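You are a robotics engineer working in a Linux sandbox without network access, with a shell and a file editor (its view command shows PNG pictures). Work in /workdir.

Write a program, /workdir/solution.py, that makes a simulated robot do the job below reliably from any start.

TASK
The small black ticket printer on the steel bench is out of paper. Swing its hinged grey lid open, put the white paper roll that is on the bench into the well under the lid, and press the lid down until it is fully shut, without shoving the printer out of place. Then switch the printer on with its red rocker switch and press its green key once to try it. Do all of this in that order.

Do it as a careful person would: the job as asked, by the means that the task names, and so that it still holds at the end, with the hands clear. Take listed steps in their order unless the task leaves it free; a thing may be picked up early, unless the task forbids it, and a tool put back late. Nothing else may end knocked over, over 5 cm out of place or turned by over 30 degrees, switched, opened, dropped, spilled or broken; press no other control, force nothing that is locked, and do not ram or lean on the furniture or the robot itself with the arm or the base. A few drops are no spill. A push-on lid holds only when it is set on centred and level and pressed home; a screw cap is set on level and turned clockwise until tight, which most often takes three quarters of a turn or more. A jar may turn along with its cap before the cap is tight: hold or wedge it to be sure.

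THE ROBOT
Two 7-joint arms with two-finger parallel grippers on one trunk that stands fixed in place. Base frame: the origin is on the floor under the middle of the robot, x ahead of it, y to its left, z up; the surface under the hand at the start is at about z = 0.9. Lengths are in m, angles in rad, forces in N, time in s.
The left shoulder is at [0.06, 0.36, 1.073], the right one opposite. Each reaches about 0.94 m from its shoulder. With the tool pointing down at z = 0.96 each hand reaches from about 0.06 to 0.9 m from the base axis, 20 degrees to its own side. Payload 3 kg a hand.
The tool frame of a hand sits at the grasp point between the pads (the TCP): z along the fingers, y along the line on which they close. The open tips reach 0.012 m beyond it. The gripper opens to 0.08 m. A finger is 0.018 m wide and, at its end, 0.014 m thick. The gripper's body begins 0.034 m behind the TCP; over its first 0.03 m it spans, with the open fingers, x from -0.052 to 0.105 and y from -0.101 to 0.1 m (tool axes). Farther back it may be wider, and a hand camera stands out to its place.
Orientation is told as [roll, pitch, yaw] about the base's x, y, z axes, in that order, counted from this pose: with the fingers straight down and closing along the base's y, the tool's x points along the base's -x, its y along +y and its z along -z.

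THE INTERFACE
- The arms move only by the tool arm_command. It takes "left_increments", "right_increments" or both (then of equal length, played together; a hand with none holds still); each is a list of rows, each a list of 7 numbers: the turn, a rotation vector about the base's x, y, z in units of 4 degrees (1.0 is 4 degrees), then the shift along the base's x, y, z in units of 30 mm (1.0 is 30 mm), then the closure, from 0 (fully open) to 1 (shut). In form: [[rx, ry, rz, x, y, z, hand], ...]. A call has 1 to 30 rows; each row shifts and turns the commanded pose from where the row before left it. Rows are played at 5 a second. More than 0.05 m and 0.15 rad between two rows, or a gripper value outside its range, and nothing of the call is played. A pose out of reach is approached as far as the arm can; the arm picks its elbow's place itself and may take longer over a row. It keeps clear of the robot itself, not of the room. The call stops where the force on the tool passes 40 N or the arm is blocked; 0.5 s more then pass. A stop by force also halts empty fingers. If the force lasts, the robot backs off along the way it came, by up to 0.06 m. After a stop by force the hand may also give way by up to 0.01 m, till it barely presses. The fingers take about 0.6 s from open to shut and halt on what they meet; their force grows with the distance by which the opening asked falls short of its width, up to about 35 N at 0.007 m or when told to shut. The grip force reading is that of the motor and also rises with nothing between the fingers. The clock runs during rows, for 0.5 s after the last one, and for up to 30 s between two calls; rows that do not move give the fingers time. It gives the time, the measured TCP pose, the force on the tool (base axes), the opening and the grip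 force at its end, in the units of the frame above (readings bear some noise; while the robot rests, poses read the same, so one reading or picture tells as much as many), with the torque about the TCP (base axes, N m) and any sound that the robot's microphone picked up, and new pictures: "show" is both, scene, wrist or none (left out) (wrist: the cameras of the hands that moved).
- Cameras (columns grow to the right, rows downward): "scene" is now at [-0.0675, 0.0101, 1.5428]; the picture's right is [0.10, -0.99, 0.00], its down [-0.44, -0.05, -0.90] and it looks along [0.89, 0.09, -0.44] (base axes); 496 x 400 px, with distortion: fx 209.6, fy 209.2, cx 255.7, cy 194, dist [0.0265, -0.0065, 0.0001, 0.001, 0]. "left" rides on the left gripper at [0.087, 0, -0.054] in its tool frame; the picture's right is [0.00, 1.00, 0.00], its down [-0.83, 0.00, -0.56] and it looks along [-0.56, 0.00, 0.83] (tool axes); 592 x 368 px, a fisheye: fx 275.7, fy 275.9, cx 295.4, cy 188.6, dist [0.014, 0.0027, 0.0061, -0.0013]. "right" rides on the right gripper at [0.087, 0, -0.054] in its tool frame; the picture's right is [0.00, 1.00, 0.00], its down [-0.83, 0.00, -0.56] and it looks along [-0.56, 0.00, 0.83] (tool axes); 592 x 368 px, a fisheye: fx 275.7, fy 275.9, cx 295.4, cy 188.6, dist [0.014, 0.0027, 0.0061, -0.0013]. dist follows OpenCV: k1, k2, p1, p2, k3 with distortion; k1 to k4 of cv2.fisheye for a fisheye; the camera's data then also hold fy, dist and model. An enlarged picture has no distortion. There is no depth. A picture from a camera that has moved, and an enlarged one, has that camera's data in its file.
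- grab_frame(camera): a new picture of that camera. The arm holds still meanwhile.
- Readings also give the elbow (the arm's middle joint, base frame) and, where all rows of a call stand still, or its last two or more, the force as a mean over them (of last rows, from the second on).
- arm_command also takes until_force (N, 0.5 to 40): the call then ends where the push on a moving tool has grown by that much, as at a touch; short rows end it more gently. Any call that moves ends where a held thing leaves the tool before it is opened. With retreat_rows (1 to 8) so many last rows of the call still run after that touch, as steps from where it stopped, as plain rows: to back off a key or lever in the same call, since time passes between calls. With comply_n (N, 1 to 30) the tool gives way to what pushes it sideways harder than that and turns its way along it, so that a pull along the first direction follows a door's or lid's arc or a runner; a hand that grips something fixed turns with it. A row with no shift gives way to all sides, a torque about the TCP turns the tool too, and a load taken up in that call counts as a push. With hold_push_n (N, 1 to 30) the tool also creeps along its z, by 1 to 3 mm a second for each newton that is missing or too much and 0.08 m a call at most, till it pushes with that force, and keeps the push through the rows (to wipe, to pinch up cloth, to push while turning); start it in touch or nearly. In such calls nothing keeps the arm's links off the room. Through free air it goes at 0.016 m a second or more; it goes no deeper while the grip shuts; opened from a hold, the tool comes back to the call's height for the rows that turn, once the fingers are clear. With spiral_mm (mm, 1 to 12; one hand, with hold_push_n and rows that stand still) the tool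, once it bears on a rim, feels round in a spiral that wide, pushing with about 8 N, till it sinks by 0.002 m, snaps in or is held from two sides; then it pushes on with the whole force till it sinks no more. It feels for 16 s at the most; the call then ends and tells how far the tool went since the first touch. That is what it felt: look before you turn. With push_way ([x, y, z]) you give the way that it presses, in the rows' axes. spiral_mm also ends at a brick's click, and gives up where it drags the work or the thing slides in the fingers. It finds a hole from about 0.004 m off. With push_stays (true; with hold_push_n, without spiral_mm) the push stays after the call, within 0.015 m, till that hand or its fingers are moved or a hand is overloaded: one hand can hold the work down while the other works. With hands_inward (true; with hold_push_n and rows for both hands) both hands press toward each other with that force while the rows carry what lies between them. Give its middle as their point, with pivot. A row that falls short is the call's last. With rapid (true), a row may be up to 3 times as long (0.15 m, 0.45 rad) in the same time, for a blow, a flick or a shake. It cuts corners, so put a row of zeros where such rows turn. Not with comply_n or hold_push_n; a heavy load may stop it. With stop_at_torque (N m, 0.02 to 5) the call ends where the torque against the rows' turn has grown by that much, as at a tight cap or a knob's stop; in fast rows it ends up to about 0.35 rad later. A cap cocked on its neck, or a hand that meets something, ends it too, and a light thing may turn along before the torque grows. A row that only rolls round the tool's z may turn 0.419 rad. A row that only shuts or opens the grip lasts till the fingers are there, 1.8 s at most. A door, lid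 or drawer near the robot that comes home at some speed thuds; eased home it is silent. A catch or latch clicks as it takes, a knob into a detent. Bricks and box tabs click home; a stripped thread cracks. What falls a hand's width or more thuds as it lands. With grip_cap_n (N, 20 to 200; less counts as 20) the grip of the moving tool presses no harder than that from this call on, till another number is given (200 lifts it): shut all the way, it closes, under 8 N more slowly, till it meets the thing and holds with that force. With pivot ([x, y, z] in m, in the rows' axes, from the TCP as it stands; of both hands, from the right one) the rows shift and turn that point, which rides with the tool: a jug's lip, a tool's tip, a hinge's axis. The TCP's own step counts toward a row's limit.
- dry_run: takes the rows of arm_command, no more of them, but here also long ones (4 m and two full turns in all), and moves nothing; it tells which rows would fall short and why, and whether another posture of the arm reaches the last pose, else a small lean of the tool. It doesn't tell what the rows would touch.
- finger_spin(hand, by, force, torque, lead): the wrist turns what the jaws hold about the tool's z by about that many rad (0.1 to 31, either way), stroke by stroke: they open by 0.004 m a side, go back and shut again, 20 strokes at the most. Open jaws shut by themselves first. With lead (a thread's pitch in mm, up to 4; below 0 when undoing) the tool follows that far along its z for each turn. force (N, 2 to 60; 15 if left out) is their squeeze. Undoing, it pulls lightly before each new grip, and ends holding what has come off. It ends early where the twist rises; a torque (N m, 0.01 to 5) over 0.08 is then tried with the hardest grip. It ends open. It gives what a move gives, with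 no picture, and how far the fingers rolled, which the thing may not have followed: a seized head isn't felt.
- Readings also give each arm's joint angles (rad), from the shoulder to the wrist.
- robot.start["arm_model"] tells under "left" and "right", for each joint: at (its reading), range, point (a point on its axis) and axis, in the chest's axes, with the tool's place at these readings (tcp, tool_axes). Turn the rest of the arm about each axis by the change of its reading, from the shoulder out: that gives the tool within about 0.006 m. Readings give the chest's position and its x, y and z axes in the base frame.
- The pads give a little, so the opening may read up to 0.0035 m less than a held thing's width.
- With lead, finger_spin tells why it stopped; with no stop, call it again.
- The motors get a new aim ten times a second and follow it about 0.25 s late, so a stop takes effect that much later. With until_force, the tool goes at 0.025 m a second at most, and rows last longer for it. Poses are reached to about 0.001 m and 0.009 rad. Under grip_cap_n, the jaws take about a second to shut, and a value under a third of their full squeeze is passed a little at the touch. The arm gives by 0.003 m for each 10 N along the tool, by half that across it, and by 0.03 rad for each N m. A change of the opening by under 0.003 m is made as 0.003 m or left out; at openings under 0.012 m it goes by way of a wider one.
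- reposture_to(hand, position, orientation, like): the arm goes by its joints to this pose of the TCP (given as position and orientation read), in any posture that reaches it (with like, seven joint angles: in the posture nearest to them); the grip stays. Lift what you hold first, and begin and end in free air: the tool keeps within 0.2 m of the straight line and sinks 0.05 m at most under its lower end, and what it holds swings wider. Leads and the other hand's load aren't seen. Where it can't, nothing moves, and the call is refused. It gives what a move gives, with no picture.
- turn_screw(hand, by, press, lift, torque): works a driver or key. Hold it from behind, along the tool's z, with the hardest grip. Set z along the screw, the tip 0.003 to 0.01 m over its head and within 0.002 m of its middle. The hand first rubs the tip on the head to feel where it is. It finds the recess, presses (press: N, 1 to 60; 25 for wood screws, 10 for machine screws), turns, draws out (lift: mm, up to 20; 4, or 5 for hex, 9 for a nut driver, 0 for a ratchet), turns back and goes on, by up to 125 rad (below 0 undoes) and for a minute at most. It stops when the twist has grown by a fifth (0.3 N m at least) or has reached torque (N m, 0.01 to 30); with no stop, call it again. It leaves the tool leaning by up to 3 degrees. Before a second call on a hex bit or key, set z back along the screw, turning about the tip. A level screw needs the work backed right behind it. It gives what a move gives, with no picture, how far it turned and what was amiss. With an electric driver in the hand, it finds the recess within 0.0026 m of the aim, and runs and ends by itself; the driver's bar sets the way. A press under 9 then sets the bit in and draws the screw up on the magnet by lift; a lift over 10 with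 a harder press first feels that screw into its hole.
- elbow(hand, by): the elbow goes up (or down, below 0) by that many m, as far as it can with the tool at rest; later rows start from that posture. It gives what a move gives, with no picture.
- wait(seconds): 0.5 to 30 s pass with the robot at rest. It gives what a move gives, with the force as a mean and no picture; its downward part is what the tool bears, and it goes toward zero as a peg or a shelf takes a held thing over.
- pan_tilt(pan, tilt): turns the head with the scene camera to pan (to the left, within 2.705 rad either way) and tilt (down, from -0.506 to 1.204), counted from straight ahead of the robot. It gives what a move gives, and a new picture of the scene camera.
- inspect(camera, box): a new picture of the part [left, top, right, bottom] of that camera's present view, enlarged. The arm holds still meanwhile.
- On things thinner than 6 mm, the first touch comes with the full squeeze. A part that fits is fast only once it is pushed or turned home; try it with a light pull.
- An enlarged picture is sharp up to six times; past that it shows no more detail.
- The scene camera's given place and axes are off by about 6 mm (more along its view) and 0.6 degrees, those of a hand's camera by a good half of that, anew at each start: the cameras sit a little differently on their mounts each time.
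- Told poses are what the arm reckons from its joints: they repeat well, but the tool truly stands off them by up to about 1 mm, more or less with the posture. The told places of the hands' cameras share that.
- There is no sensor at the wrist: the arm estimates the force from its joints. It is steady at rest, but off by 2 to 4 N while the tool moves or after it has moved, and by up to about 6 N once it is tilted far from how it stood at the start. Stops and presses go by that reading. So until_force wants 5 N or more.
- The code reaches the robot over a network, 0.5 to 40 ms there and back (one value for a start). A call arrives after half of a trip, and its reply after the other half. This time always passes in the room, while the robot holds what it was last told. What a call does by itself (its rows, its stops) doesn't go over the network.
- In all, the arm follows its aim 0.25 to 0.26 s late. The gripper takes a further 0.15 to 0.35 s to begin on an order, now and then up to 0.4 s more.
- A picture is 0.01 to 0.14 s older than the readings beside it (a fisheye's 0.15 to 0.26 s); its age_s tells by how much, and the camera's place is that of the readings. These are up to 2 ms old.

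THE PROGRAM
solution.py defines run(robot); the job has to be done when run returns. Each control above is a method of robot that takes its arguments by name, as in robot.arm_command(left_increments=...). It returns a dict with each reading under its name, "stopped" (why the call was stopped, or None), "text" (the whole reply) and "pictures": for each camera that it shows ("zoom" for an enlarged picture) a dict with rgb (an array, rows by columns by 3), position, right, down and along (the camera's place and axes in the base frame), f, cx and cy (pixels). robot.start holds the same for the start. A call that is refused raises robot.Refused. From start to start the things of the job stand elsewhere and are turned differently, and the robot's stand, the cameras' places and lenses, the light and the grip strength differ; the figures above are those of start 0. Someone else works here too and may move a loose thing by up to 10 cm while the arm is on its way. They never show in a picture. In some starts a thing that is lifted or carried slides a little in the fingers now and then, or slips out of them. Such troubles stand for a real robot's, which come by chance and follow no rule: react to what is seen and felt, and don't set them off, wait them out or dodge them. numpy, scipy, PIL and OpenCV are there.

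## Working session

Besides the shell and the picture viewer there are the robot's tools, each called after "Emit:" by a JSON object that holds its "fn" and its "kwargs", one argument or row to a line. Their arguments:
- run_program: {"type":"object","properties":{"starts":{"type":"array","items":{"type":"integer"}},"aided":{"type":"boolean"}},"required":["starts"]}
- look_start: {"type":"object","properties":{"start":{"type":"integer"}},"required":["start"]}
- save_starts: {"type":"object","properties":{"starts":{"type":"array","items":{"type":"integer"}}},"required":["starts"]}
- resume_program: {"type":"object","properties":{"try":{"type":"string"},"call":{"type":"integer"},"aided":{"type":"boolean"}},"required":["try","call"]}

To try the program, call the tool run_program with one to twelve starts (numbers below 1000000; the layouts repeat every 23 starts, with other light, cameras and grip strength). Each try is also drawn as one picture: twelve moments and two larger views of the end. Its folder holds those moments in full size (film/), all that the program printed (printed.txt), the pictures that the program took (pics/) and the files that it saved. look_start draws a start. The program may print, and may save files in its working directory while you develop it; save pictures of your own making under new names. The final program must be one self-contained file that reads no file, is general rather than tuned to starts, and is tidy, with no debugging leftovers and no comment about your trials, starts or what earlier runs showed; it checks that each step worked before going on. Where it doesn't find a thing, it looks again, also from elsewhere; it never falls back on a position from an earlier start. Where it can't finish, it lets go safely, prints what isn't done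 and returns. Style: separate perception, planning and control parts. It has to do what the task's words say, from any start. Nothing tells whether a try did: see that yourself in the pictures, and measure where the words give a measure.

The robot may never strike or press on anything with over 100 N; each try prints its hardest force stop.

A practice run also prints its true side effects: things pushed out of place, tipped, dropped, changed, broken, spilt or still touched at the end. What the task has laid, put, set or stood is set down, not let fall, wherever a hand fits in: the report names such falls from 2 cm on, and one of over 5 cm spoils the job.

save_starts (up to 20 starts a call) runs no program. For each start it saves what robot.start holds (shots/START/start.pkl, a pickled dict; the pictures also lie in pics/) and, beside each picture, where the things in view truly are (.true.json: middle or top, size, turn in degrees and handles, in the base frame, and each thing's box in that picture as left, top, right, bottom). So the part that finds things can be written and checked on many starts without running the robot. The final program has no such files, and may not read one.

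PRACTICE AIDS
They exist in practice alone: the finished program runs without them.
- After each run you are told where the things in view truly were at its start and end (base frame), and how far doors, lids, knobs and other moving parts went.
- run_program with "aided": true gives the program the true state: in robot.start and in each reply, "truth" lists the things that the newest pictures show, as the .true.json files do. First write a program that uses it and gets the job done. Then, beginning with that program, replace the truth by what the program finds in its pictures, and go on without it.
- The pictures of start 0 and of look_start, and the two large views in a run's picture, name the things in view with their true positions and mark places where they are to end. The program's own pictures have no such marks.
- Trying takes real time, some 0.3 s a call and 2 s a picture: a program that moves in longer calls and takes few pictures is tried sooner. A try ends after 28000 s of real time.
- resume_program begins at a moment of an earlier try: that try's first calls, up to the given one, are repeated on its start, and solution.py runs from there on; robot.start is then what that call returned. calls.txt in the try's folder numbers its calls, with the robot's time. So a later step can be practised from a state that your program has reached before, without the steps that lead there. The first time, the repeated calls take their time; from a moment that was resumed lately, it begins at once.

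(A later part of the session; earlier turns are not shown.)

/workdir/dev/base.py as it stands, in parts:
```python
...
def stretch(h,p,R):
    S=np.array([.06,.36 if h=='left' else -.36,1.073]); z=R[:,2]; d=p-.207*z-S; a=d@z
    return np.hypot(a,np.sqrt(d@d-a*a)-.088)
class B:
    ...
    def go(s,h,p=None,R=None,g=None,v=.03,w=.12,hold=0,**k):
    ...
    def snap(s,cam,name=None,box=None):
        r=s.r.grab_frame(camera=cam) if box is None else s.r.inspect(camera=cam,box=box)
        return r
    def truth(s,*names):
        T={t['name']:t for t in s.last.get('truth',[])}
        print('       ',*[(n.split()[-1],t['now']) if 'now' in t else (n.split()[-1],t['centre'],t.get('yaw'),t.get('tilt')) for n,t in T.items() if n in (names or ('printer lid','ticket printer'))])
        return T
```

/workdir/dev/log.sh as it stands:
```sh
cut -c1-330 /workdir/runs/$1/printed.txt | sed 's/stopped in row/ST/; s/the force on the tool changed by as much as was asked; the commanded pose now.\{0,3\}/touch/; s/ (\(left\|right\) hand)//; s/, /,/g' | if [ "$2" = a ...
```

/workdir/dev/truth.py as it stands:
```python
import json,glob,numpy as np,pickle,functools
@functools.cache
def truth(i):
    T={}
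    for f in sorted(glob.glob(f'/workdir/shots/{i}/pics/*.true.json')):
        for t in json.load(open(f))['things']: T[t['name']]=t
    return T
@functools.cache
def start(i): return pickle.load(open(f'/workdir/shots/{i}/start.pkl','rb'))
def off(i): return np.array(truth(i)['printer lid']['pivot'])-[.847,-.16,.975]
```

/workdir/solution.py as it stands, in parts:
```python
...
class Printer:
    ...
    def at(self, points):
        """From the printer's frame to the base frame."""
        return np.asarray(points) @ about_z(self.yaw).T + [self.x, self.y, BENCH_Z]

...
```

```bash
cd /workdir && cat src/b_see.py src/c_roll.py
```

```text
# ======================================================================================
# Perception
# ======================================================================================

FISHEYE_LIMIT = 62 * DEG
PALM_LIMIT = 31 * DEG
EDGE_STEP = {"dark": 30.0, "white": 20.0, "red": 20.0, "green": 15.0, "teal": 6.0, "any": 14.0}


class View:
    """A picture with its camera. `mount` corrects the camera's told place and axes."""

    def __init__(self, picture, mount=np.zeros(6)):
        told = np.array([picture["right"], picture["down"], picture["along"]], float)
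        self.position = np.asarray(picture["position"]) + mount[:3] @ told
        self.axes = Rotation.from_rotvec(mount[3:]).as_matrix() @ told
        self.fisheye = picture.get("model") == "fisheye"
        self.focal = np.array([picture["f"], picture.get("fy", picture["f"])])
        self.middle = np.array([picture["cx"], picture["cy"]])
        self.dist = np.asarray(picture.get("dist", np.zeros(5)), float)
        self.rgb = cv2.GaussianBlur(picture["rgb"].astype(np.float32), (0, 0), 0.8)
        red, green, blue = np.moveaxis(self.rgb, -1, 0)
        self.channels = {
            "dark": -self.rgb.mean(-1),
            "white": self.rgb.min(-1),
            "red": red - np.maximum(green, blue),
            "green": green - np.maximum(red, blue),
            "teal": (green + blue) / 2 - red,
        }
        self.clear = np.ones(red.shape, np.uint8)
        if self.fisheye:
            rows, columns = np.indices(red.shape)
            across, down = np.moveaxis((np.dstack([columns, rows]) - self.middle) / self.focal, -1, 0)
            self.clear[(np.hypot(across, down) > FISHEYE_LIMIT) | (down > PALM_LIMIT)] = 0

    def project(self, points):
        x, y, z = np.moveaxis((points - self.position) @ self.axes.T, -1, 0)
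        k = self.dist
        if self.fisheye:
            radius = np.maximum(np.hypot(x, y), 1e-9)
            angle = np.minimum(np.arctan2(radius, z), 1.5)
            scale = angle * np.polyval([k[3], k[2], k[1], k[0], 1.0], angle**2) / radius
            flat = np.stack([x * scale, y * scale], -1)
        else:
            x, y = (np.clip(v / np.maximum(z, 1e-6), -1.8, 1.8) for v in (x, y))
            square = x * x + y * y
            scale = np.polyval([k[4], k[1], k[0], 1.0], square)
            flat = np.stack([x * scale + 2 * k[2] * x * y + k[3] * (square + 2 * x * x),
                             y * scale + 2 * k[3] * x * y + k[2] * (square + 2 * y * y)], -1)
        return flat * self.focal + self.middle

    def on_level(self, pixels, height):
        """Where the rays through some pixels meet a level plane."""
        lens = np.array([[self.focal[0], 0, self.middle[0]], [0, self.focal[1], self.middle[1]], [0, 0, 1]])
        straighten = cv2.fisheye.undistortPoints if self.fisheye else cv2.undistortPoints
        flat = straighten(np.reshape(pixels, (-1, 1, 2)).astype(float), lens, self.dist).reshape(-1, 2)
        rays = np.column_stack([flat, np.ones(len(flat))]) @ self.axes
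        return self.position + rays * (height - self.position[2]) / np.minimum(rays[:, 2:], -1e-3)

    def cover(self, points, grow=0):
        """The mask of the pixels that a convex body takes up."""
        mask = np.zeros_like(self.clear)
        hull = cv2.convexHull(np.rint(self.project(points)).astype(np.int32))
        cv2.fillConvexPoly(mask, hull, 1)
        return cv2.dilate(mask, np.ones((2 * grow + 1,) * 2, np.uint8)) > 0

    def ignore_fingers(self, point, axes, opening):
        for side in (-1, 1):
            finger = on_finger(np.vstack([FINGERTIP, FINGER_ROOT]), opening, side)
            self.clear[self.cover(point + finger @ axes.T, grow=3)] = 0


def sample(image, pixels, order=1):
    return ndimage.map_coordinates(image, [pixels[..., 1], pixels[..., 0]], order=order)


def subdivide(corners, steps):
    share = np.linspace(0, 1, steps, endpoint=False)[:, None]
    points = corners[..., :-1, None, :] * (1 - share) + corners[..., 1:, None, :] * share
    return np.concatenate([points.reshape(*corners.shape[:-2], -1, 3), corners[..., -1:, :]], -2)


def silhouette(view, bodies, sides=24, steps=2):
    """The closed outline, clockwise in the picture, of convex bodies given by their corners."""
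    turn = np.linspace(0, 2 * np.pi, sides + 1)
    outermost = np.argmax(view.project(bodies) @ np.array([np.cos(turn), np.sin(turn)]), -2)
    return subdivide(np.take_along_axis(bodies, outermost[..., None], -2), steps)


def edge_support(view, channel, outline, gap=0.0, soft=1.0):
    """How well an outline parts high values inside from low ones outside (-1 to 1), and
    the share of it that is in sight. The picture is probed `gap` metres to either side.
    The channel "any" stands for a change of colour either way."""
    pixels = view.project(outline)
    middles = (pixels[..., 1:, :] + pixels[..., :-1, :]) / 2
    chords = np.diff(pixels, axis=-2)
    lengths = np.linalg.norm(chords, axis=-1)
    distance = np.linalg.norm(outline[..., 1:, :] - view.position, axis=-1, keepdims=True)
    inward = unit(chords[..., ::-1] * [-1, 1]) * np.maximum(gap * view.focal[0] / distance, 1.2)
    images = np.moveaxis(view.rgb, -1, 0) if channel == "any" else [view.channels[channel]]
    steps = [sample(image, middles + inward) - sample(image, middles - inward) for image in images]
    step = np.linalg.norm(steps, axis=0) if channel == "any" else steps[0]
    seen = lengths * sample(view.clear, middles + inward, 0) * sample(view.clear, middles - inward, 0)
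    total = np.maximum(lengths.sum(-1), 1e-9)
    return (seen * np.tanh(step / (soft * EDGE_STEP[channel]))).sum(-1) / total, seen.sum(-1) / total


def climb(score, start, scale, gaps):
    """Maximise score(values, gap), from coarse gaps to fine; `scale` is the first step."""
    values = np.array(start, float)
    for level, gap in enumerate(gaps):
        step = np.asarray(scale) / 2**level
        simplex = np.vstack([np.zeros(len(values)), np.eye(len(values))])
        found = optimize.minimize(lambda change: -score(values + change * step, gap), simplex[0], method="Nelder-Mead",
                                  options={"initial_simplex": simplex, "xatol": 0.05, "fatol": 1.0, "maxfev": 150})
        values = values + found.x * step
    return values


def calibrate_mount(picture, point, axes, opening):
    """Correct a hand camera's told place by where it sees the seams of its own finger pads."""
    view = View(picture)
    view.clear[:] = 1
    seams = np.array([point + on_finger(subdivide(PAD_SEAM, 10)[1:-1], opening, side)[::side] @ axes.T for side in (-1, 1)])
    local = (seams - view.position) @ view.axes.T

    def score(shifts, twist, gap):
        moved = (local - shifts[..., None, None, :]) @ about_z(twist).T
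        return edge_support(view, "dark", view.position + moved @ view.axes, gap, soft=4.0)[0].mean(-1)

    shifts = lattice(np.linspace(-0.01, 0.01, 17), np.linspace(-0.01, 0.01, 17), np.linspace(-0.015, 0.015, 13))
    first = shifts[np.argmax(score(shifts, 0.0, 0.001))]
    *shift, twist = climb(lambda v, gap: score(v[:3], v[3], gap), [*first, 0.0], [0.001] * 3 + [0.01], (0.0007, 0.0))
    if score(np.array(shift), twist, 0.0007) < 0.25:
        return np.zeros(6)
    return np.array([*shift, 0.0, 0.0, twist])


def printer_support(views, printer, gap, soft=1.0):
    parts = (("red", printer.at(ROCKER), 3), ("green", printer.at(KEY), 3), ("teal", printer.on_lid(LID, printer.lid), 10))
    return np.mean([edge_support(view, channel, silhouette(view, body, steps=steps), gap, soft)[0]
                    for view in views for channel, body, steps in parts])


def refine_printer(views, printer):
    def score(values, gap):
        return printer_support(views, Printer(*values, printer.lid), gap, soft=4.0)

    start = [printer.x, printer.y, printer.yaw]
    return Printer(*climb(score, start, [0.004, 0.004, 2 * DEG], (0.005, 0.002, 0.0)), printer.lid)


def colour_spots(view, channel, height):
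    """Where the patches of a colour would be if they lay at a height."""
    mask = (view.channels[channel] > EDGE_STEP[channel]) & (view.clear > 0)
    _, _, stats, middles = cv2.connectedComponentsWithStats(mask.astype(np.uint8))
    middles = middles[1:][stats[1:, cv2.CC_STAT_AREA] >= 6]
    return view.on_level(middles, height) if len(middles) else []


def lid_angle(views, printer):
    angles = np.arange(0, LID_FULLY_OPEN + DEG, DEG)
    lids = np.array([printer.on_lid(LID, angle) for angle in angles])
    scores = sum(edge_support(view, "teal", silhouette(view, lids, steps=10), 0.002, soft=2.0)[0] for view in views)
    return angles[np.argmax(scores)]


def find_printer(views):
    """The printer, found by its red rocker and green key side by side, or None."""
    rocker, key = ROCKER.mean(0), KEY.mean(0)
    guesses = []
    for view in views:
        spots = (colour_spots(view, channel, BENCH_Z + rocker[2]) for channel in ("red", "green"))
        for red, green in itertools.product(*spots):
            if abs(np.linalg.norm(red - green) - np.linalg.norm(rocker - key)) < 0.012:
                yaw = np.arctan2(*(red - green)[1::-1]) - np.pi / 2
                x, y, _ = (red + green) / 2 - about_z(yaw) @ (rocker + key) / 2
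                guess = Printer(x, y, wrap(yaw))
                guesses.append(replace(guess, lid=lid_angle(views, guess)))
    if not guesses:
        return None
    printer = refine_printer(views, max(guesses, key=lambda guess: printer_support(views, guess, 0.006)))
    printer = replace(printer, lid=lid_angle(views, printer))
    return printer if max(printer_support([view], printer, 0.003) for view in views) > 0.45 else None


def roll_support(view, rims, gap, soft, sides=24):
    return edge_support(view, "white", silhouette(view, rims, sides), gap, soft)


def paper_likeness(view, roll):
    """1 where the roll's place shows plain, untinted white; less for print or colour."""
    inner = roll.centre + 0.75 * (roll.rims() - roll.centre)
    colours = view.rgb[view.cover(inner) & (view.clear > 0)]
    if len(colours) < 8:
        return 0.0
    red, _, blue = np.median(colours, 0)
    white = colours.min(1)
    plain = np.mean(white > 0.45 * np.percentile(white, 90))
    return np.clip((blue / max(red, 1.0) - 0.65) / 0.15, 0, 1) * np.clip((plain - 0.5) / 0.3, 0, 1)


def core_contrast(view, roll):
    """1 where the end that faces the camera shows the roll's dark core, 0 where none shows."""
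    end = min(np.split(roll.rims(), 2), key=lambda rim: np.linalg.norm(rim.mean(0) - view.position))
    middle = end.mean(0)
    core, paper = (view.project(middle + share * (end - middle)) for share in (0.08, 0.6))
    if not sample(view.clear, core, 0).all():
        return 0.0
    core, paper = (sample(view.channels["white"], pixels) for pixels in (core, paper))
    return np.clip((1 - core.mean() / max(np.percentile(paper, 15), 1.0)) / 0.25, 0, 1)


def roll_score(views, roll):
    """How surely the roll is there (about 1 where it is), by the two views that show it best."""
    scores = []
    for view in views:
        support, seen = roll_support(view, roll.rims(), 0.002, 1.5)
        scores.append(support / max(seen, 0.7) * paper_likeness(view, roll) * (1 + 0.25 * core_contrast(view, roll)))
    best = sorted(scores)[-2:]
    return 0.7 * best[-1] + 0.3 * best[0]


def outline_shows(view, roll):
    """True if the roll's outline is there in a close view, be its ground darker or lighter."""
    support, seen = edge_support(view, "any", silhouette(view, roll.rims()), 0.003)
    return support > 0.55 * seen


def refine_roll(views, roll):
    def score(values, gap):
        rims = Roll(*values, lying=roll.lying, floor=roll.floor).rims()
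        return sum(roll_support(view, rims, gap, 3.0)[0] for view in views)

    free = 3 if roll.lying else 2
    values = climb(score, [roll.x, roll.y, roll.heading][:free], [0.005, 0.005, 15 * DEG][:free], (0.004, 0.002, 0.0))
    return Roll(*values, lying=roll.lying, floor=roll.floor)


def roll_candidates(views, places, floor):
    """Standing and lying rolls fitted at the most promising of some places (x, y)."""
    shifts = np.column_stack([places, np.zeros(len(places))])
    light = sum(sample(view.channels["white"], view.project(shifts + UP * (floor + 0.035)))
                > np.percentile(view.channels["white"], 40) for view in views)
    shifts = shifts[light >= min(2, len(views))]
    if not len(shifts):
        return
    shapes = [Roll(0, 0, floor=floor)] + [Roll(0, 0, heading, True, floor) for heading in np.arange(6) * 30 * DEG]
    scores = np.array([sum(roll_support(view, shape.rims(12) + shifts[:, None], 0.005, 2.0, 12)[0] for view in views)
                       for shape in shapes])
    for _ in range(4):
        near = np.linalg.norm(shifts - shifts[np.argmax(scores.max(0))], axis=1) < 0.03
        for kinds in (slice(0, 1), slice(1, None)):
            local = np.where(near, scores[kinds], -np.inf)
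            kind, place = np.unravel_index(np.argmax(local), local.shape)
            yield refine_roll(views, replace(shapes[kinds][kind], x=shifts[place, 0], y=shifts[place, 1]))
        scores[:, near] = -len(views)


def find_roll(views, places, floor=BENCH_Z, least=0.6):
    rated = [(roll_score(views, roll), roll) for roll in roll_candidates(views, places, floor)]
    score, roll = max(rated, key=lambda pair: pair[0], default=(0.0, None))
    return roll if score >= least else None


def find_roll_in_well(view, printer):
    corners = lattice((-1, 1), (-1, 1), (0,)) * (WELL_HALF_WIDTH - 0.002)
    inside = copy.copy(view)
    inside.clear = view.clear * view.cover(printer.at(corners + [WELL_FLOOR[0], 0.0, HINGE[2]]))
    steps = np.linspace(-0.025, 0.025, 11)
    places = printer.at(WELL_FLOOR + lattice(steps, steps, (0,)))[:, :2]
    return find_roll([inside], places, BENCH_Z + WELL_FLOOR[2], least=0.45)


def bench_places(printer, bench=None):
    """The places (x, y) at which the roll may be."""
    back = bench.back if bench else printer.x + 0.225
    places = lattice(np.arange(0.25, back - 0.008, 0.007), np.arange(-0.45, 0.55, 0.007), (BENCH_Z,))
    beside = (np.abs(printer.local(places)[:, :2]) > PRINTER_BODY.max(0)[:2] + 0.015).any(1)
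    return places[beside, :2]


def lit_share(view, corners):
    """The share of a patch that is far lighter than the printer's black casing is."""
    patch = view.rgb[view.cover(corners) & (view.clear > 0)]
    return np.mean(patch[:, 1] > 2 * np.percentile(patch[:, 1], 10) + 50) if len(patch) else 0.0


def bare_bench(view):
    """The mask of the pixels that have the bench's colour, or are darker."""
    pixels = view.project(lattice(np.arange(0.35, 0.9, 0.02), np.arange(-0.3, 0.3, 0.02), (BENCH_Z,)))
    pixels = pixels[sample(view.clear, pixels, 0) > 0]
    smooth = cv2.GaussianBlur(view.rgb, (0, 0), 1.0) + 6
    ratio = smooth / [np.median(sample(smooth[..., colour], pixels)) for colour in range(3)]
    things = (ratio.mean(-1) > 1.55) | (ratio[..., 0] / ratio[..., 2] > 1.3)
    disc = cv2.getStructuringElement(cv2.MORPH_ELLIPSE, (11, 11))
    return cv2.morphologyEx(things.astype(np.uint8), cv2.MORPH_CLOSE, disc) == 0


CELL = 0.01
GRID = (np.arange(0.3, 1.15, CELL), np.arange(-0.7, 0.7, CELL), BENCH_Z + np.arange(0.005, 0.3, CELL))
CLUTTER_HEIGHT = 0.15
OVERHANG = 0.08


@dataclass(frozen=True)
class Bench:
    back: float
    right: float
    left: float
    clutter: np.ndarray


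def bench_edges(views, masks, printer):
    """The x of the bench's back edge and the y of its two ends."""
    xs, ys, _ = GRID
    pixels = [view.project(lattice(xs, ys, (BENCH_Z,))) for view in views]
    seen = np.array([sample(view.clear, at, 0) for view, at in zip(views, pixels)])
    bare = seen * np.array([sample(mask, at, 0) for mask, at in zip(masks, pixels)])
    bare = (bare.sum(0) > np.maximum(0.6 * seen.sum(0), 1)).reshape(len(xs), len(ys))
    regions, _ = ndimage.label(ndimage.binary_opening(bare, np.ones((3, 3))))
    bare = regions == 1 + np.argmax(np.bincount(regions.ravel())[1:])
    along = ys[bare.sum(0) * CELL > 0.12]
    return max(xs[bare.sum(1) * CELL > 0.15][-1], printer.x + 0.1) + CELL, along[0], along[-1]


def map_bench(views, printer, roll):
    """Carve away the space through which a view shows bare bench. What stays is clutter, kept
    as the signed distance from it."""
    masks = [bare_bench(view) for view in views]
    back, right, left = bench_edges(views, masks, printer)
    points = lattice(*GRID)
    over_bench = (points[:, 0] < back) & (points[:, 1] > right + 0.02) & (points[:, 2] < BENCH_Z + CLUTTER_HEIGHT)
    points = points[over_bench]
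    tests, free = np.zeros(len(points)), np.zeros(len(points), bool)
    known = [printer.at(PRINTER_BODY), printer.on_lid(LID, printer.lid)] + ([roll.rims()] if roll else [])
    for view, mask in zip(views, masks):
        for body in known:
            mask |= view.cover(body, grow=5)
        rays = points - view.position
        behind = view.position + rays * (BENCH_Z - view.position[2]) / np.minimum(rays[:, 2:], -1e-3)
        pixels = view.project(points)
        tested = (sample(view.clear, pixels, 0) > 0) & (behind[:, 0] < back - 0.04) & (behind[:, 1] > right + 0.015)
        tests += tested
        free |= tested & sample(mask, pixels, 0)
    taken = np.zeros(len(over_bench), bool)
    taken[over_bench] = (tests >= 2) & ~free
    taken = taken.reshape([len(axis) for axis in GRID])
    footprints = ndimage.binary_opening(taken[..., :3].any(-1), np.ones((3, 3)))
    taken &= (ndimage.distance_transform_edt(~footprints) * CELL < OVERHANG)[..., None] & footprints.any()
    if not taken.any():
        return Bench(back, right, left, np.ones(taken.shape))
    distance = np.where(taken, 0.5 - ndimage.distance_transform_edt(taken), ndimage.distance_transform_edt(~taken) - 0.5)
    return Bench(back, right, left, distance * CELL)
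```

```bash
cd /workdir && bash dev/log.sh 013_start7 all | head -80; ls runs/013_start7 runs/013_start7/film
```

```text
 TRUE lid=-0.0 roll=([0.954,0.064,0.93],21.0,0) sw=8.0 key=-0.0 jug=([0.57,0.285,0.972],-110.0,0) prn=([0.747,-0.11,0.937],-90.0,0)
== survey
> find_printer Printer(0.7447 -0.1106 yaw -0.1 lid 1) support 0.72
  #2 arm l8 t3 p[0.4497,0.3399,1.2804] o[0,0,0] F[-1,-1,0] w0.0801 sw5 q[2.0,-0.0,1.6,0.1]  
  #3 grab_frame left
> find_roll Roll(0.9496 0.0618 standing floor 0.900) score 1.07
> map_bench Bench(0.98 -0.33 0.69) 
== ready_roll
> plan_grasps [[3.0990,Grasp(left shift [0.928,0.064,0.96] -47 -5 open 0.080)]] 
== take_roll Grasp(left shift [0.928,0.064,0.96] -47 -5 open 0.080)
  #5 arm l15 t9 p[0.8838,0.0667,1.0714] o[0,-47,-5] F[1,1,-2] w0.0801 sw-1 q[1.2,-0.4,0.4,0.6]  
  #6 grab_frame left
> find_roll Roll(0.9539 0.0637 standing floor 0.900) score 1.20
> plan_grasps [[3.5740,Grasp(left shift [0.928,0.066,0.96] -47 -5 open 0.080)]] 
  #8 arm l3 t11 p[0.8918,0.0688,0.995] o[0,-47,-5] F[1,0,-1] w0.0801 sw-3 q[1.2,-0.4,0.3,0.6]  
  #9 elb l0 t12 p[0.8917,0.0687,0.9952] o[0,-47,-5] F[1,1,-1] w0.0801 sw-3 q[1.2,-0.4,0.3,0.6]  left hand out of reach,approached as far as the arm can: row 1
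  #10 grab_frame left
> outline_shows True 
  #11 arm l11 t15 p[0.9273,0.0658,0.9608] o[0,-47,-5] F[1,1,0] w0.0801 sw0 q[0.8,-0.4,0.4,0.6]  
  #12 arm l1 t16 p[0.9238,0.0645,0.9608] o[0,-47,-5] F[-17,4,-1] w0.0405 sw0 q[0.8,-0.4,0.4,0.6]   TRUE roll=([0.955,0.062,0.93],22.0,0)
  #13 arm l1 t19 p[0.9237,0.0643,0.9604] o[0,-46,-4] F[2,-1,-1] w0.0796 sw0 q[0.8,-0.4,0.4,0.6]   TRUE roll=([0.955,0.054,0.93],41.0,0)
  #14 arm l6 t20 p[0.8909,0.0683,1.0198] o[0,-47,-5] F[1,1,-1] w0.0796 sw-2 q[1.2,-0.4,0.3,0.6]  
> plan_grasps [[3.5740,Grasp(left shift [0.928,0.066,0.96] -47 -5 open 0.080)]] 
== take_roll Grasp(left shift [0.928,0.066,0.96] -47 -5 open 0.080)
  #16 arm l3 t22 p[0.8837,0.069,1.0713] o[0,-47,-5] F[2,1,-1] w0.0796 sw-1 q[1.2,-0.4,0.4,0.6]  
  #17 grab_frame left
> find_roll Roll(0.9561 0.0541 standing floor 0.900) score 1.18
> plan_grasps [[4.6911,Grasp(left shift [0.931,0.059,0.96] -47 -10 open 0.080)]] 
  #19 arm l3 t23 p[0.8943,0.0646,0.9953] o[0,-47,-10] F[2,2,-2] w0.0796 sw1 q[1.2,-0.4,0.3,0.5]  
  #20 elb l0 t24 p[0.8943,0.0644,0.995] o[0,-47,-10] F[2,2,-2] w0.0796 sw1 q[1.2,-0.4,0.3,0.5]  left hand out of reach,approached as far as the arm can: row 1
  #21 grab_frame left
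> outline_shows True 
  #22 arm l11 t27 p[0.9295,0.0589,0.9605] o[0,-47,-10] F[0,0,-1] w0.0796 sw5 q[0.8,-0.3,0.4,0.4]  
  #23 arm l1 t29 p[0.928,0.0571,0.9609] o[0,-47,-10] F[-8,0,-2] w0.0456 sw5 q[0.8,-0.3,0.4,0.4]   TRUE roll=([0.955,0.052,0.93],44.0,0)
== end take_roll Grasp(left shift [0.931,0.059,0.96] -47 -10 open 0.080)
== move_roll Grasp(left shift [0.931,0.059,0.96] -47 -10 open 0.080)
  #24 arm l9 t30 p[0.9021,0.0587,0.9657] o[0,-47,-10] F[0,0,-1] w0.0000 sw-0 q[1.1,-0.4,0.2,0.5] ST 4: the held thing left the tool; the commanded pose is now the measured one  TRUE roll=([0.955,0.053,0.93],39.0,0)
  #25 arm l1 t31 p[0.902,0.0586,0.9658] o[0,-47,-10] F[1,-1,-1] w0.0801 sw-0 q[1.1,-0.4,0.2,0.5]  
  #26 arm l6 t33 p[0.8657,0.0647,1.0251] o[0,-47,-10] F[2,1,-2] w0.0801 sw-1 q[1.3,-0.4,0.2,0.5]  
  #27 grab_frame left
> find_roll Roll(0.9533 0.0522 standing floor 0.900) score 1.13
> plan_grasps [[4.1200,Grasp(left shift [0.928,0.057,0.96] -47 -10 open 0.080)]] 
== take_roll Grasp(left shift [0.928,0.057,0.96] -47 -10 open 0.080)
  #29 arm l3 t34 p[0.8841,0.0648,1.071] o[0,-47,-10] F[1,2,-1] w0.0801 sw1 q[1.2,-0.4,0.3,0.5]  
  #30 grab_frame left
> find_roll Roll(0.9550 0.0519 standing floor 0.900) score 1.17
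> plan_grasps [[4.5461,Grasp(left shift [0.929,0.056,0.96] -47 -10 open 0.080)]] 
  #32 arm l3 t36 p[0.8934,0.0625,0.9938] o[0,-47,-10] F[1,1,-1] w0.0801 sw-0 q[1.2,-0.4,0.3,0.5]  
  #33 elb l0 t37 p[0.8934,0.0627,0.9942] o[0,-47,-10] F[0,1,-1] w0.0801 sw-0 q[1.2,-0.4,0.3,0.5]  left hand out of reach,approached as far as the arm can: row 1
  #34 grab_frame left
> outline_shows True 
  #35 arm l11 t40 p[0.9292,0.0571,0.9605] o[0,-47,-10] F[1,1,-1] w0.0801 sw4 q[0.8,-0.3,0.4,0.4]  
  #36 arm l1 t41 p[0.9284,0.0564,0.9603] o[0,-47,-10] F[-3,0,-1] w0.0462 sw4 q[0.8,-0.3,0.4,0.4]   TRUE roll=([0.955,0.052,0.93],42.0,0)
== end take_roll Grasp(left shift [0.929,0.056,0.96] -47 -10 open 0.080)
== move_roll Grasp(left shift [0.929,0.056,0.96] -47 -10 open 0.080)
  #37 arm l9 t42 p[0.8974,0.0566,0.9671] o[0,-47,-10] F[2,0,-1] w0.0264 sw-1 q[1.1,-0.4,0.2,0.5] ST 4: the held thing left the tool; the commanded pose is now the measured one  TRUE roll=([0.952,0.049,0.93],53.0,0)
  #38 arm l1 t44 p[0.8975,0.0568,0.9676] o[0,-47,-10] F[1,0,-2] w0.0801 sw-1 q[1.1,-0.4,0.2,0.5]  
  #39 arm l6 t46 p[0.8612,0.0632,1.0263] o[0,-47,-10] F[0,1,-1] w0.0801 sw-2 q[1.4,-0.4,0.2,0.5]  
  #40 grab_frame left
> find_roll Roll(0.9507 0.0486 standing floor 0.900) score 1.10
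> plan_grasps [[3.8695,Grasp(left shift [0.925,0.053,0.96] -47 -10 open 0.080)]] 
== take_roll Grasp(left shift [0.925,0.053,0.96] -47 -10 open 0.080)
  #42 arm l3 t48 p[0.8817,0.0608,1.0711] o[0,-47,-10] F[1,1,-1] w0.0801 sw1 q[1.2,-0.3,0.4,0.4]  
  #43 grab_frame left
> find_roll Roll(0.9502 0.0490 standing floor 0.900) score 1.17
> plan_grasps [[3.7958,Grasp(left shift [0.925,0.053,0.96] -47 -10 open 0.080)]] 
  #45 arm l3 t49 p[0.889,0.0597,0.9938] o[0,-47,-10] F[1,2,0] w0.0801 sw-1 q[1.2,-0.4,0.2,0.5]  
  #46 elb l0 t50 p[0.8891,0.0596,0.9943] o[0,-47,-10] F[1,2,0] w0.0801 sw-1 q[1.2,-0.4,0.2,0.5]  left hand out of reach,approached as far as the arm can: row 1
  #47 grab_frame left
> outline_shows True 
  #48 arm l11 t53 p[0.9246,0.0544,0.9601] o[0,-47,-10] F[1,1,0] w0.0801 sw2 q[0.8,-0.3,0.4,0.4]  
  #49 arm l1 t55 p[0.9207,0.0514,0.9681] o[0,-47,-10] F[-18,3,7] w0.0000 sw2 q[0.9,-0.3,0.3,0.4]   TRUE roll=([0.956,0.044,0.93],56.0,0)
  #50 arm l1 t57 p[0.9205,0.0511,0.9686] o[0,-47,-10] F[0,2,-2] w0.0797 sw1 q[0.9,-0.3,0.3,0.4]  
  #51 arm l6 t58 p[0.8891,0.0602,1.0191] o[0,-47,-10] F[1,1,-1] w0.0797 sw-0 q[1.2,-0.3,0.3,0.5]  
> plan_grasps [[3.7958,Grasp(left shift [0.925,0.053,0.96] -47 -10 open 0.080)]] 
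== take_roll Grasp(left shift [0.925,0.053,0.96] -47 -10 open 0.080)
  #53 arm l3 t60 p[0.8817,0.0617,1.0713] o[0,-47,-10] F[1,1,-2] w0.0797 sw0 q[1.2,-0.3,0.3,0.4]  
  #54 grab_frame left
> find_roll Roll(0.9547 0.0437 standing floor 0.900) score 1.15
> plan_grasps [[5.3638,Grasp(left shift [0.93,0.05,0.96] -47 -15 open 0.080)]] 
runs/013_start7:
calls.txt
film
film.png
look_003.pkl
look_006.pkl
look_010.pkl
look_017.pkl
look_021.pkl
look_027.pkl
look_030.pkl
look_034.pkl
look_040.pkl
look_043.pkl
look_047.pkl
look_054.pkl
look_058.pkl
look_065.pkl
look_070.pkl
look_076.pkl
look_079.pkl
look_083.pkl
look_090.pkl
pics
printed.txt
solution.py

runs/013_start7/film:
00_0s.png
01_11s.png
02_22s.png
03_27s.png
04_40s.png
05_53s.png
06_65s.png
07_77s.png
08_91s.png
09_98s.png
10_109s.png
11_117s.png
```

```bash
cd /workdir && bash dev/log.sh 013_start19 all | head -36; cat dev/fk.py dev/t_fk.py dev/t_break.py dev/base.py
```

```text
 TRUE lid=-0.0 roll=([0.969,0.126,0.93],-107.0,0) sw=8.0 key=-0.0 jug=([0.62,0.235,0.972],-110.0,0) prn=([0.797,-0.16,0.937],-90.0,0)
== survey
> find_printer Printer(0.7974 -0.1632 yaw 0.1 lid 0) support 0.84
  #2 arm l6 t2 p[0.45,0.3401,1.2807] o[0,0,0] F[0,0,0] w0.0800 sw2 q[2.0,-0.0,1.6,0.1]  
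  #3 grab_frame left
> find_roll Roll(0.9738 0.1245 standing floor 0.900) score 1.20
> map_bench Bench(1.04 -0.39 0.69) 
== ready_roll
> plan_grasps [[5.4608,Grasp(left shift [0.951,0.137,0.96] -47 -30 open 0.080)]] 
== take_roll Grasp(left shift [0.951,0.137,0.96] -47 -30 open 0.080)
  #5 arm l15 t9 p[0.9135,0.1596,1.071] o[0,-47,-30] F[3,0,0] w0.0800 sw7 q[1.2,0.3,0.4,-0.6]  
  #6 grab_frame left
> find_roll Roll(0.9708 0.1252 standing floor 0.900) score 1.21
> plan_grasps [[4.9822,Grasp(left shift [0.95,0.14,0.96] -47 -35 open 0.080)]] 
  #8 arm l3 t11 p[0.92,0.1609,0.9943] o[0,-47,-35] F[3,-2,0] w0.0800 sw13 q[1.1,0.3,0.4,-0.8]  
  #9 elb l0 t12 p[0.92,0.1608,0.9948] o[0,-47,-35] F[3,-2,1] w0.0800 sw13 q[1.1,0.3,0.4,-0.8]  left hand out of reach,approached as far as the arm can: row 1
  #10 grab_frame left
> outline_shows True 
  #11 arm l11 t13 p[0.924,0.1573,0.989] o[0,-47,-35] F[2,-2,1] w0.0799 sw13 q[1.1,0.3,0.4,-0.7] ST 3: touch 
  #12 arm l6 t15 p[0.8944,0.1785,1.0487] o[0,-47,-35] F[3,-1,0] w0.0800 sw12 q[1.3,0.3,0.4,-0.8]  
> plan_grasps [[4.9822,Grasp(left shift [0.95,0.14,0.96] -47 -35 open 0.080)]] 
== take_roll Grasp(left shift [0.95,0.14,0.96] -47 -35 open 0.080)
  #14 arm l2 t16 p[0.9129,0.1664,1.0712] o[0,-47,-35] F[3,0,1] w0.0800 sw11 q[1.2,0.3,0.4,-0.7]  
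  #15 grab_frame left
> find_roll Roll(0.9719 0.1255 standing floor 0.900) score 1.19
> plan_grasps [[5.1795,Grasp(left shift [0.949,0.138,0.96] -47 -30 open 0.080)]] 
  #17 arm l3 t18 p[0.9178,0.1575,0.9949] o[0,-47,-30] F[3,0,0] w0.0800 sw10 q[1.2,0.3,0.3,-0.6]  
  #18 elb l0 t19 p[0.9177,0.1575,0.9953] o[0,-47,-30] F[3,0,0] w0.0800 sw10 q[1.2,0.3,0.3,-0.6]  left hand out of reach,approached as far as the arm can: row 1
  #19 grab_frame left
> outline_shows True 
  #20 arm l11 t21 p[0.9289,0.1512,0.9833] o[0,-47,-30] F[2,-1,2] w0.0799 sw10 q[1.1,0.3,0.3,-0.6] ST 5: touch 
  #21 arm l6 t23 p[0.8974,0.1699,1.0422] o[0,-47,-30] F[3,-1,0] w0.0800 sw10 q[1.3,0.3,0.3,-0.6]  
> plan_grasps [[5.1795,Grasp(left shift [0.949,0.138,0.96] -47 -30 open 0.080)]] 
== take_roll Grasp(left shift [0.949,0.138,0.96] -47 -30 open 0.080)
  #23 arm l2 t24 p[0.9116,0.1605,1.0704] o[0,-47,-30] F[2,1,1] w0.0800 sw8 q[1.2,0.3,0.4,-0.6]  
  #24 grab_frame left
from truth import *; from sol import *
M=start(0)['arm_model']
def fk(hand,q):
    m=M[hand]; R=np.eye(3); t=np.array([0,0,1.073]); P=[];A=[]
    for qi,at,p,a in zip(q,m['at'],np.array(m['point']),np.array(m['axis'])):
        P.append(R@p+t); A.append(R@a)
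        r=Rotation.from_rotvec(unit(a)*(qi-at)).as_matrix(); t=t+R@(p-r@p); R=R@r
    return np.array(P),np.array(A),R@m['tcp']+t,R@np.array(m['tool_axes']).T
from fk import *
np.set_printoptions(suppress=True,linewidth=200,precision=3)
def ik(hand,pose,q0):
    lo,hi=np.array(M[hand]['range']).T
    def f(q):
        P,A,t,ax=fk(hand,q); n=unit(np.cross(P[5]-P[0],UP))
        return np.r_[(t-pose[:3])*10,Rotation.from_matrix(ax@tool_axes(pose).T).as_rotvec(),(P[3]-P[0])@n]
    r=optimize.least_squares(f,q0,bounds=(lo,hi)); return r.x,r.cost
if __name__=='__main__':
  for hand,p in (('left',(.851,.033,.945,-41,-45)),('left',(.877,.065,.945,-41,0)),('left',(.928,.064,.96,-47,-5)),('right',(.538,.011,.945,-41,0)),('right',(.52,-.05,.93,49,-90)),('right',(.759,.013,.945,-41,-10)),('left',(.52,0,.93,49,90))):
    pose=np.array([*p[:3],p[3]*DEG,p[4]*DEG]); q,c=ik(hand,pose,M[hand]['at']); P,A,_,_=fk(hand,q)
    sp,ro,be,tw=arm_shape(hand,pose[None]); f=unit(sp[0,0]-sp[0,-1])
    print(hand,p,'%.0e'%c,q,'\n   ',P[5],sp[0,0],-SIDE[hand]*A[4],f,(ro/DEG).round(),(be/DEG).round(),(tw/DEG).round())
import sys,time,pickle; sys.path.insert(0,'/workdir/dev')
from truth import *; from sol import *
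np.set_printoptions(suppress=True,linewidth=220,precision=3)
W=pickle.load(open('/workdir/dev/worlds.pkl','rb'))
def P(p): return '(%.3f %.3f %.3f|%.0f %.0f)'%(*p[:3],p[3]/DEG,p[4]/DEG)
def breakdown(room,hand,pose,opening=JAWS_OPEN):
    poses=pose[None]; axes=tool_axes(poses)
    fingers=np.vstack([on_finger(np.vstack([FINGERTIP,FINGER_ROOT]),opening,s) for s in(-1,1)])
    sp,roll,bend,twist=arm_shape(hand,poses)
    T=lambda t:poses[0,:3]+t@axes[0].T
    groups={'body':(T(GRIPPER_BODY),0),'fing':(T(fingers),0),'neck':(T(np.outer(NECK_SPHERES[:,0],UP)),NECK_SPHERES[:,1]),'arm':(sp[0],FOREARM_SPHERES[:,2])}
    out=[]
    for n,(p,r) in groups.items():
        out.append(n+' '+','.join('%s%.0f'%(k,x*1e3) for k,(x,_) in zip('cpwb',room.gaps(p,r)) if x<.03))
    return ' | '.join(out)+' | wz %.3f s %.3f roll %.0f bend %.0f tw %.0f risk %.2f+%.2f'%(sp[0,0,2],stretch(hand,pose),roll[0]/DEG,bend[0]/DEG,twist[0]/DEG,room.collision_risk(hand,poses,opening)[0],awkwardness(hand,poses)[0])
if __name__=='__main__':
  for i in map(int,sys.argv[2:]):
    p,r,b=W[i]; room=Room(b,p); t=time.time(); G=plan_grasps(room,r,'right',6); print('==',i,'roll %.3f %.3f back %.3f'%(r.x,r.y,b.back),round(time.time()-t,1))
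    for c,g in G[:int(sys.argv[1])]:
        print('%.2f'%c,g.hand[0],g.use,P(g.pose),'short %.0f'%(1e3*np.linalg.norm((g.pose[:3]-r.centre)[:2])),g.opening,breakdown(room,g.hand,g.pose,g.opening))
import pickle
import numpy as np
from scipy.spatial.transform import Rotation as Rot
R0=np.diag([-1.,1,-1])
def rpy(r=0,p=0,y=0): return Rot.from_euler('xyz',np.radians([r,p,y])).as_matrix()@R0
def Ry(a): return Rot.from_euler('y',a,degrees=True).as_matrix()
def stretch(h,p,R):
    S=np.array([.06,.36 if h=='left' else -.36,1.073]); z=R[:,2]; d=p-.207*z-S; a=d@z
    return np.hypot(a,np.sqrt(d@d-a*a)-.088)
class B:
    def __init__(s,robot):
        s.r=robot; s.last=robot.start; s.g={h:1-robot.start[h+'_gripper_width']/.08 for h in('left','right')}; s.n=0
        s.cmd={h:s.pose(h) for h in s.g}
    def pose(s,h):
        return np.array(s.last[h+'_position']),Rot.from_euler('xyz',s.last[h+'_orientation']).as_matrix()@R0
    def go(s,h,p=None,R=None,g=None,v=.03,w=.12,hold=0,**k):
        p0,Ra=s.cmd[h]
        p=p0 if p is None else np.array(p,float); R=Ra if R is None else R
        if g is not None: s.g[h]=float(np.clip(g,0,1))
        rv=Rot.from_matrix(R@Ra.T).as_rotvec(); d=p-p0
        n=max(1,int(np.ceil(max(np.linalg.norm(d)/v,np.linalg.norm(rv)/w))))
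        rows=[[*(np.degrees(rv)/4/n),*(d/.03/n),s.g[h]]]*n+[[0]*6+[s.g[h]]]*hold
        s.cmd[h]=(p,R)
        for i in range(0,len(rows),30):
            s.last=s.r.arm_command(**{h+'_increments':[[float(x) for x in r] for r in rows[i:i+30]]},**k)
            if s.last['stopped'] or 'out of reach' in s.last['text']: s.cmd[h]=s.pose(h); break
        s.say(h,p)
        return s.last
    def rep(s,h,p,R,like=None):
        k={} if like is None else dict(like=[float(x) for x in like])
        s.last=s.r.reposture_to(hand=h,position=[float(x) for x in p],orientation=[float(x) for x in Rot.from_matrix(R@R0.T).as_euler('xyz')],**k)
        s.cmd[h]=(np.array(p,float),R); s.say(h,p)
    def say(s,h,p=None):
        L=s.last
        print(h[0],'t',L['t'],'p',L[h+'_position'],'' if p is None else ('e',((np.array(L[h+'_position'])-p)*1000).round(1).tolist()),'o',np.degrees(L[h+'_orientation']).round(0),'F',L.get(h+'_mean force',L[h+'_force']),'w',L[h+'_gripper_width'],L[h+'_finger_force'],'q4',L[h+'_joint angles'][3],L['stopped'] or '',*[l for l in L['text'].split('\n') if 'reach' in l or 'heard' in l.lower()])
    def snap(s,cam,name=None,box=None):
        r=s.r.grab_frame(camera=cam) if box is None else s.r.inspect(camera=cam,box=box)
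        return r
    def truth(s,*names):
        T={t['name']:t for t in s.last.get('truth',[])}
        print('       ',*[(n.split()[-1],t['now']) if 'now' in t else (n.split()[-1],t['centre'],t.get('yaw'),t.get('tilt')) for n,t in T.items() if n in (names or ('printer lid','ticket printer'))])
        return T
```

View /workdir/runs/013_start19/film.png

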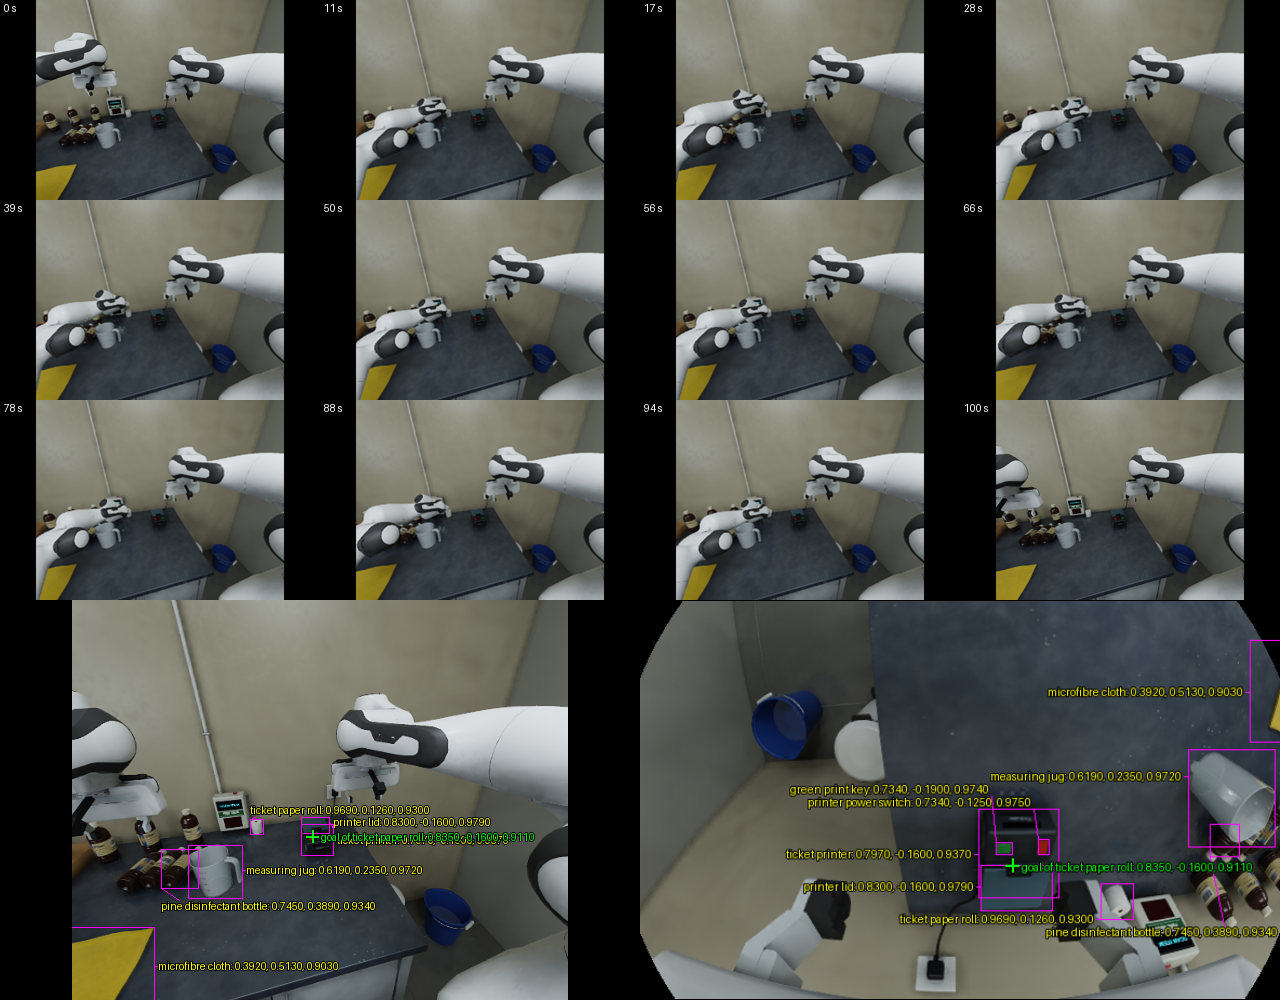

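```bash
cd /workdir && cat > dev/exp_drag.py <<'EOF'
def run(robot):
    np.set_printoptions(suppress=True,precision=4)
    b=B(robot); h='left'; S=np.array([.06,.36,1.073]); up=np.array([0,0,1.])
    T={t['name']:t for t in robot.start['truth']}
    c=np.array(T['ticket paper roll']['centre']); top=c+up*.03
    r=(c-S)*[1,1,0]; r/=np.linalg.norm(r)
    th=np.radians(33); z=np.sin(th)*r-np.cos(th)*up; x=np.cross(r,up); R=np.column_stack([x,np.cross(z,x),z])
    tip=np.array([0,-.04,.012]); at=lambda p:p-R@tip
    d=0.004
    while stretch(h,at(top+d*r),R)>.715: d-=.001
    print('d',d,'stretch',stretch(h,at(top+d*r),R))
    p=at(top+d*r); names=('ticket paper roll','measuring jug')
    b.go(h,[.5,.25,1.28]); b.go(h,p-.12*r+.2*up,R); b.go(h,p-.04*r+.08*up); b.go(h,p+.025*up,v=.01,until_force=7); b.truth(*names)
    print(b.last['left_joint angles'],b.last['left_elbow'])
    b.snap('left'); b.snap('scene')
    b.go(h,p+.006*up,v=.005,until_force=7); b.truth(*names)
    b.go(h,p-.003*up,v=.002,until_force=6); b.truth(*names)
    b.snap('left')
    for i in range(12):
        b.go(h,b.cmd[h][0]-.008*r,v=.004); b.truth(*names)
    b.snap('left'); b.snap('scene')
    b.go(h,b.cmd[h][0]+.08*up-.03*r); b.truth(*names)
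EOF
cat dev/base.py dev/exp_drag.py > solution.py
```

```text
(no output)
```

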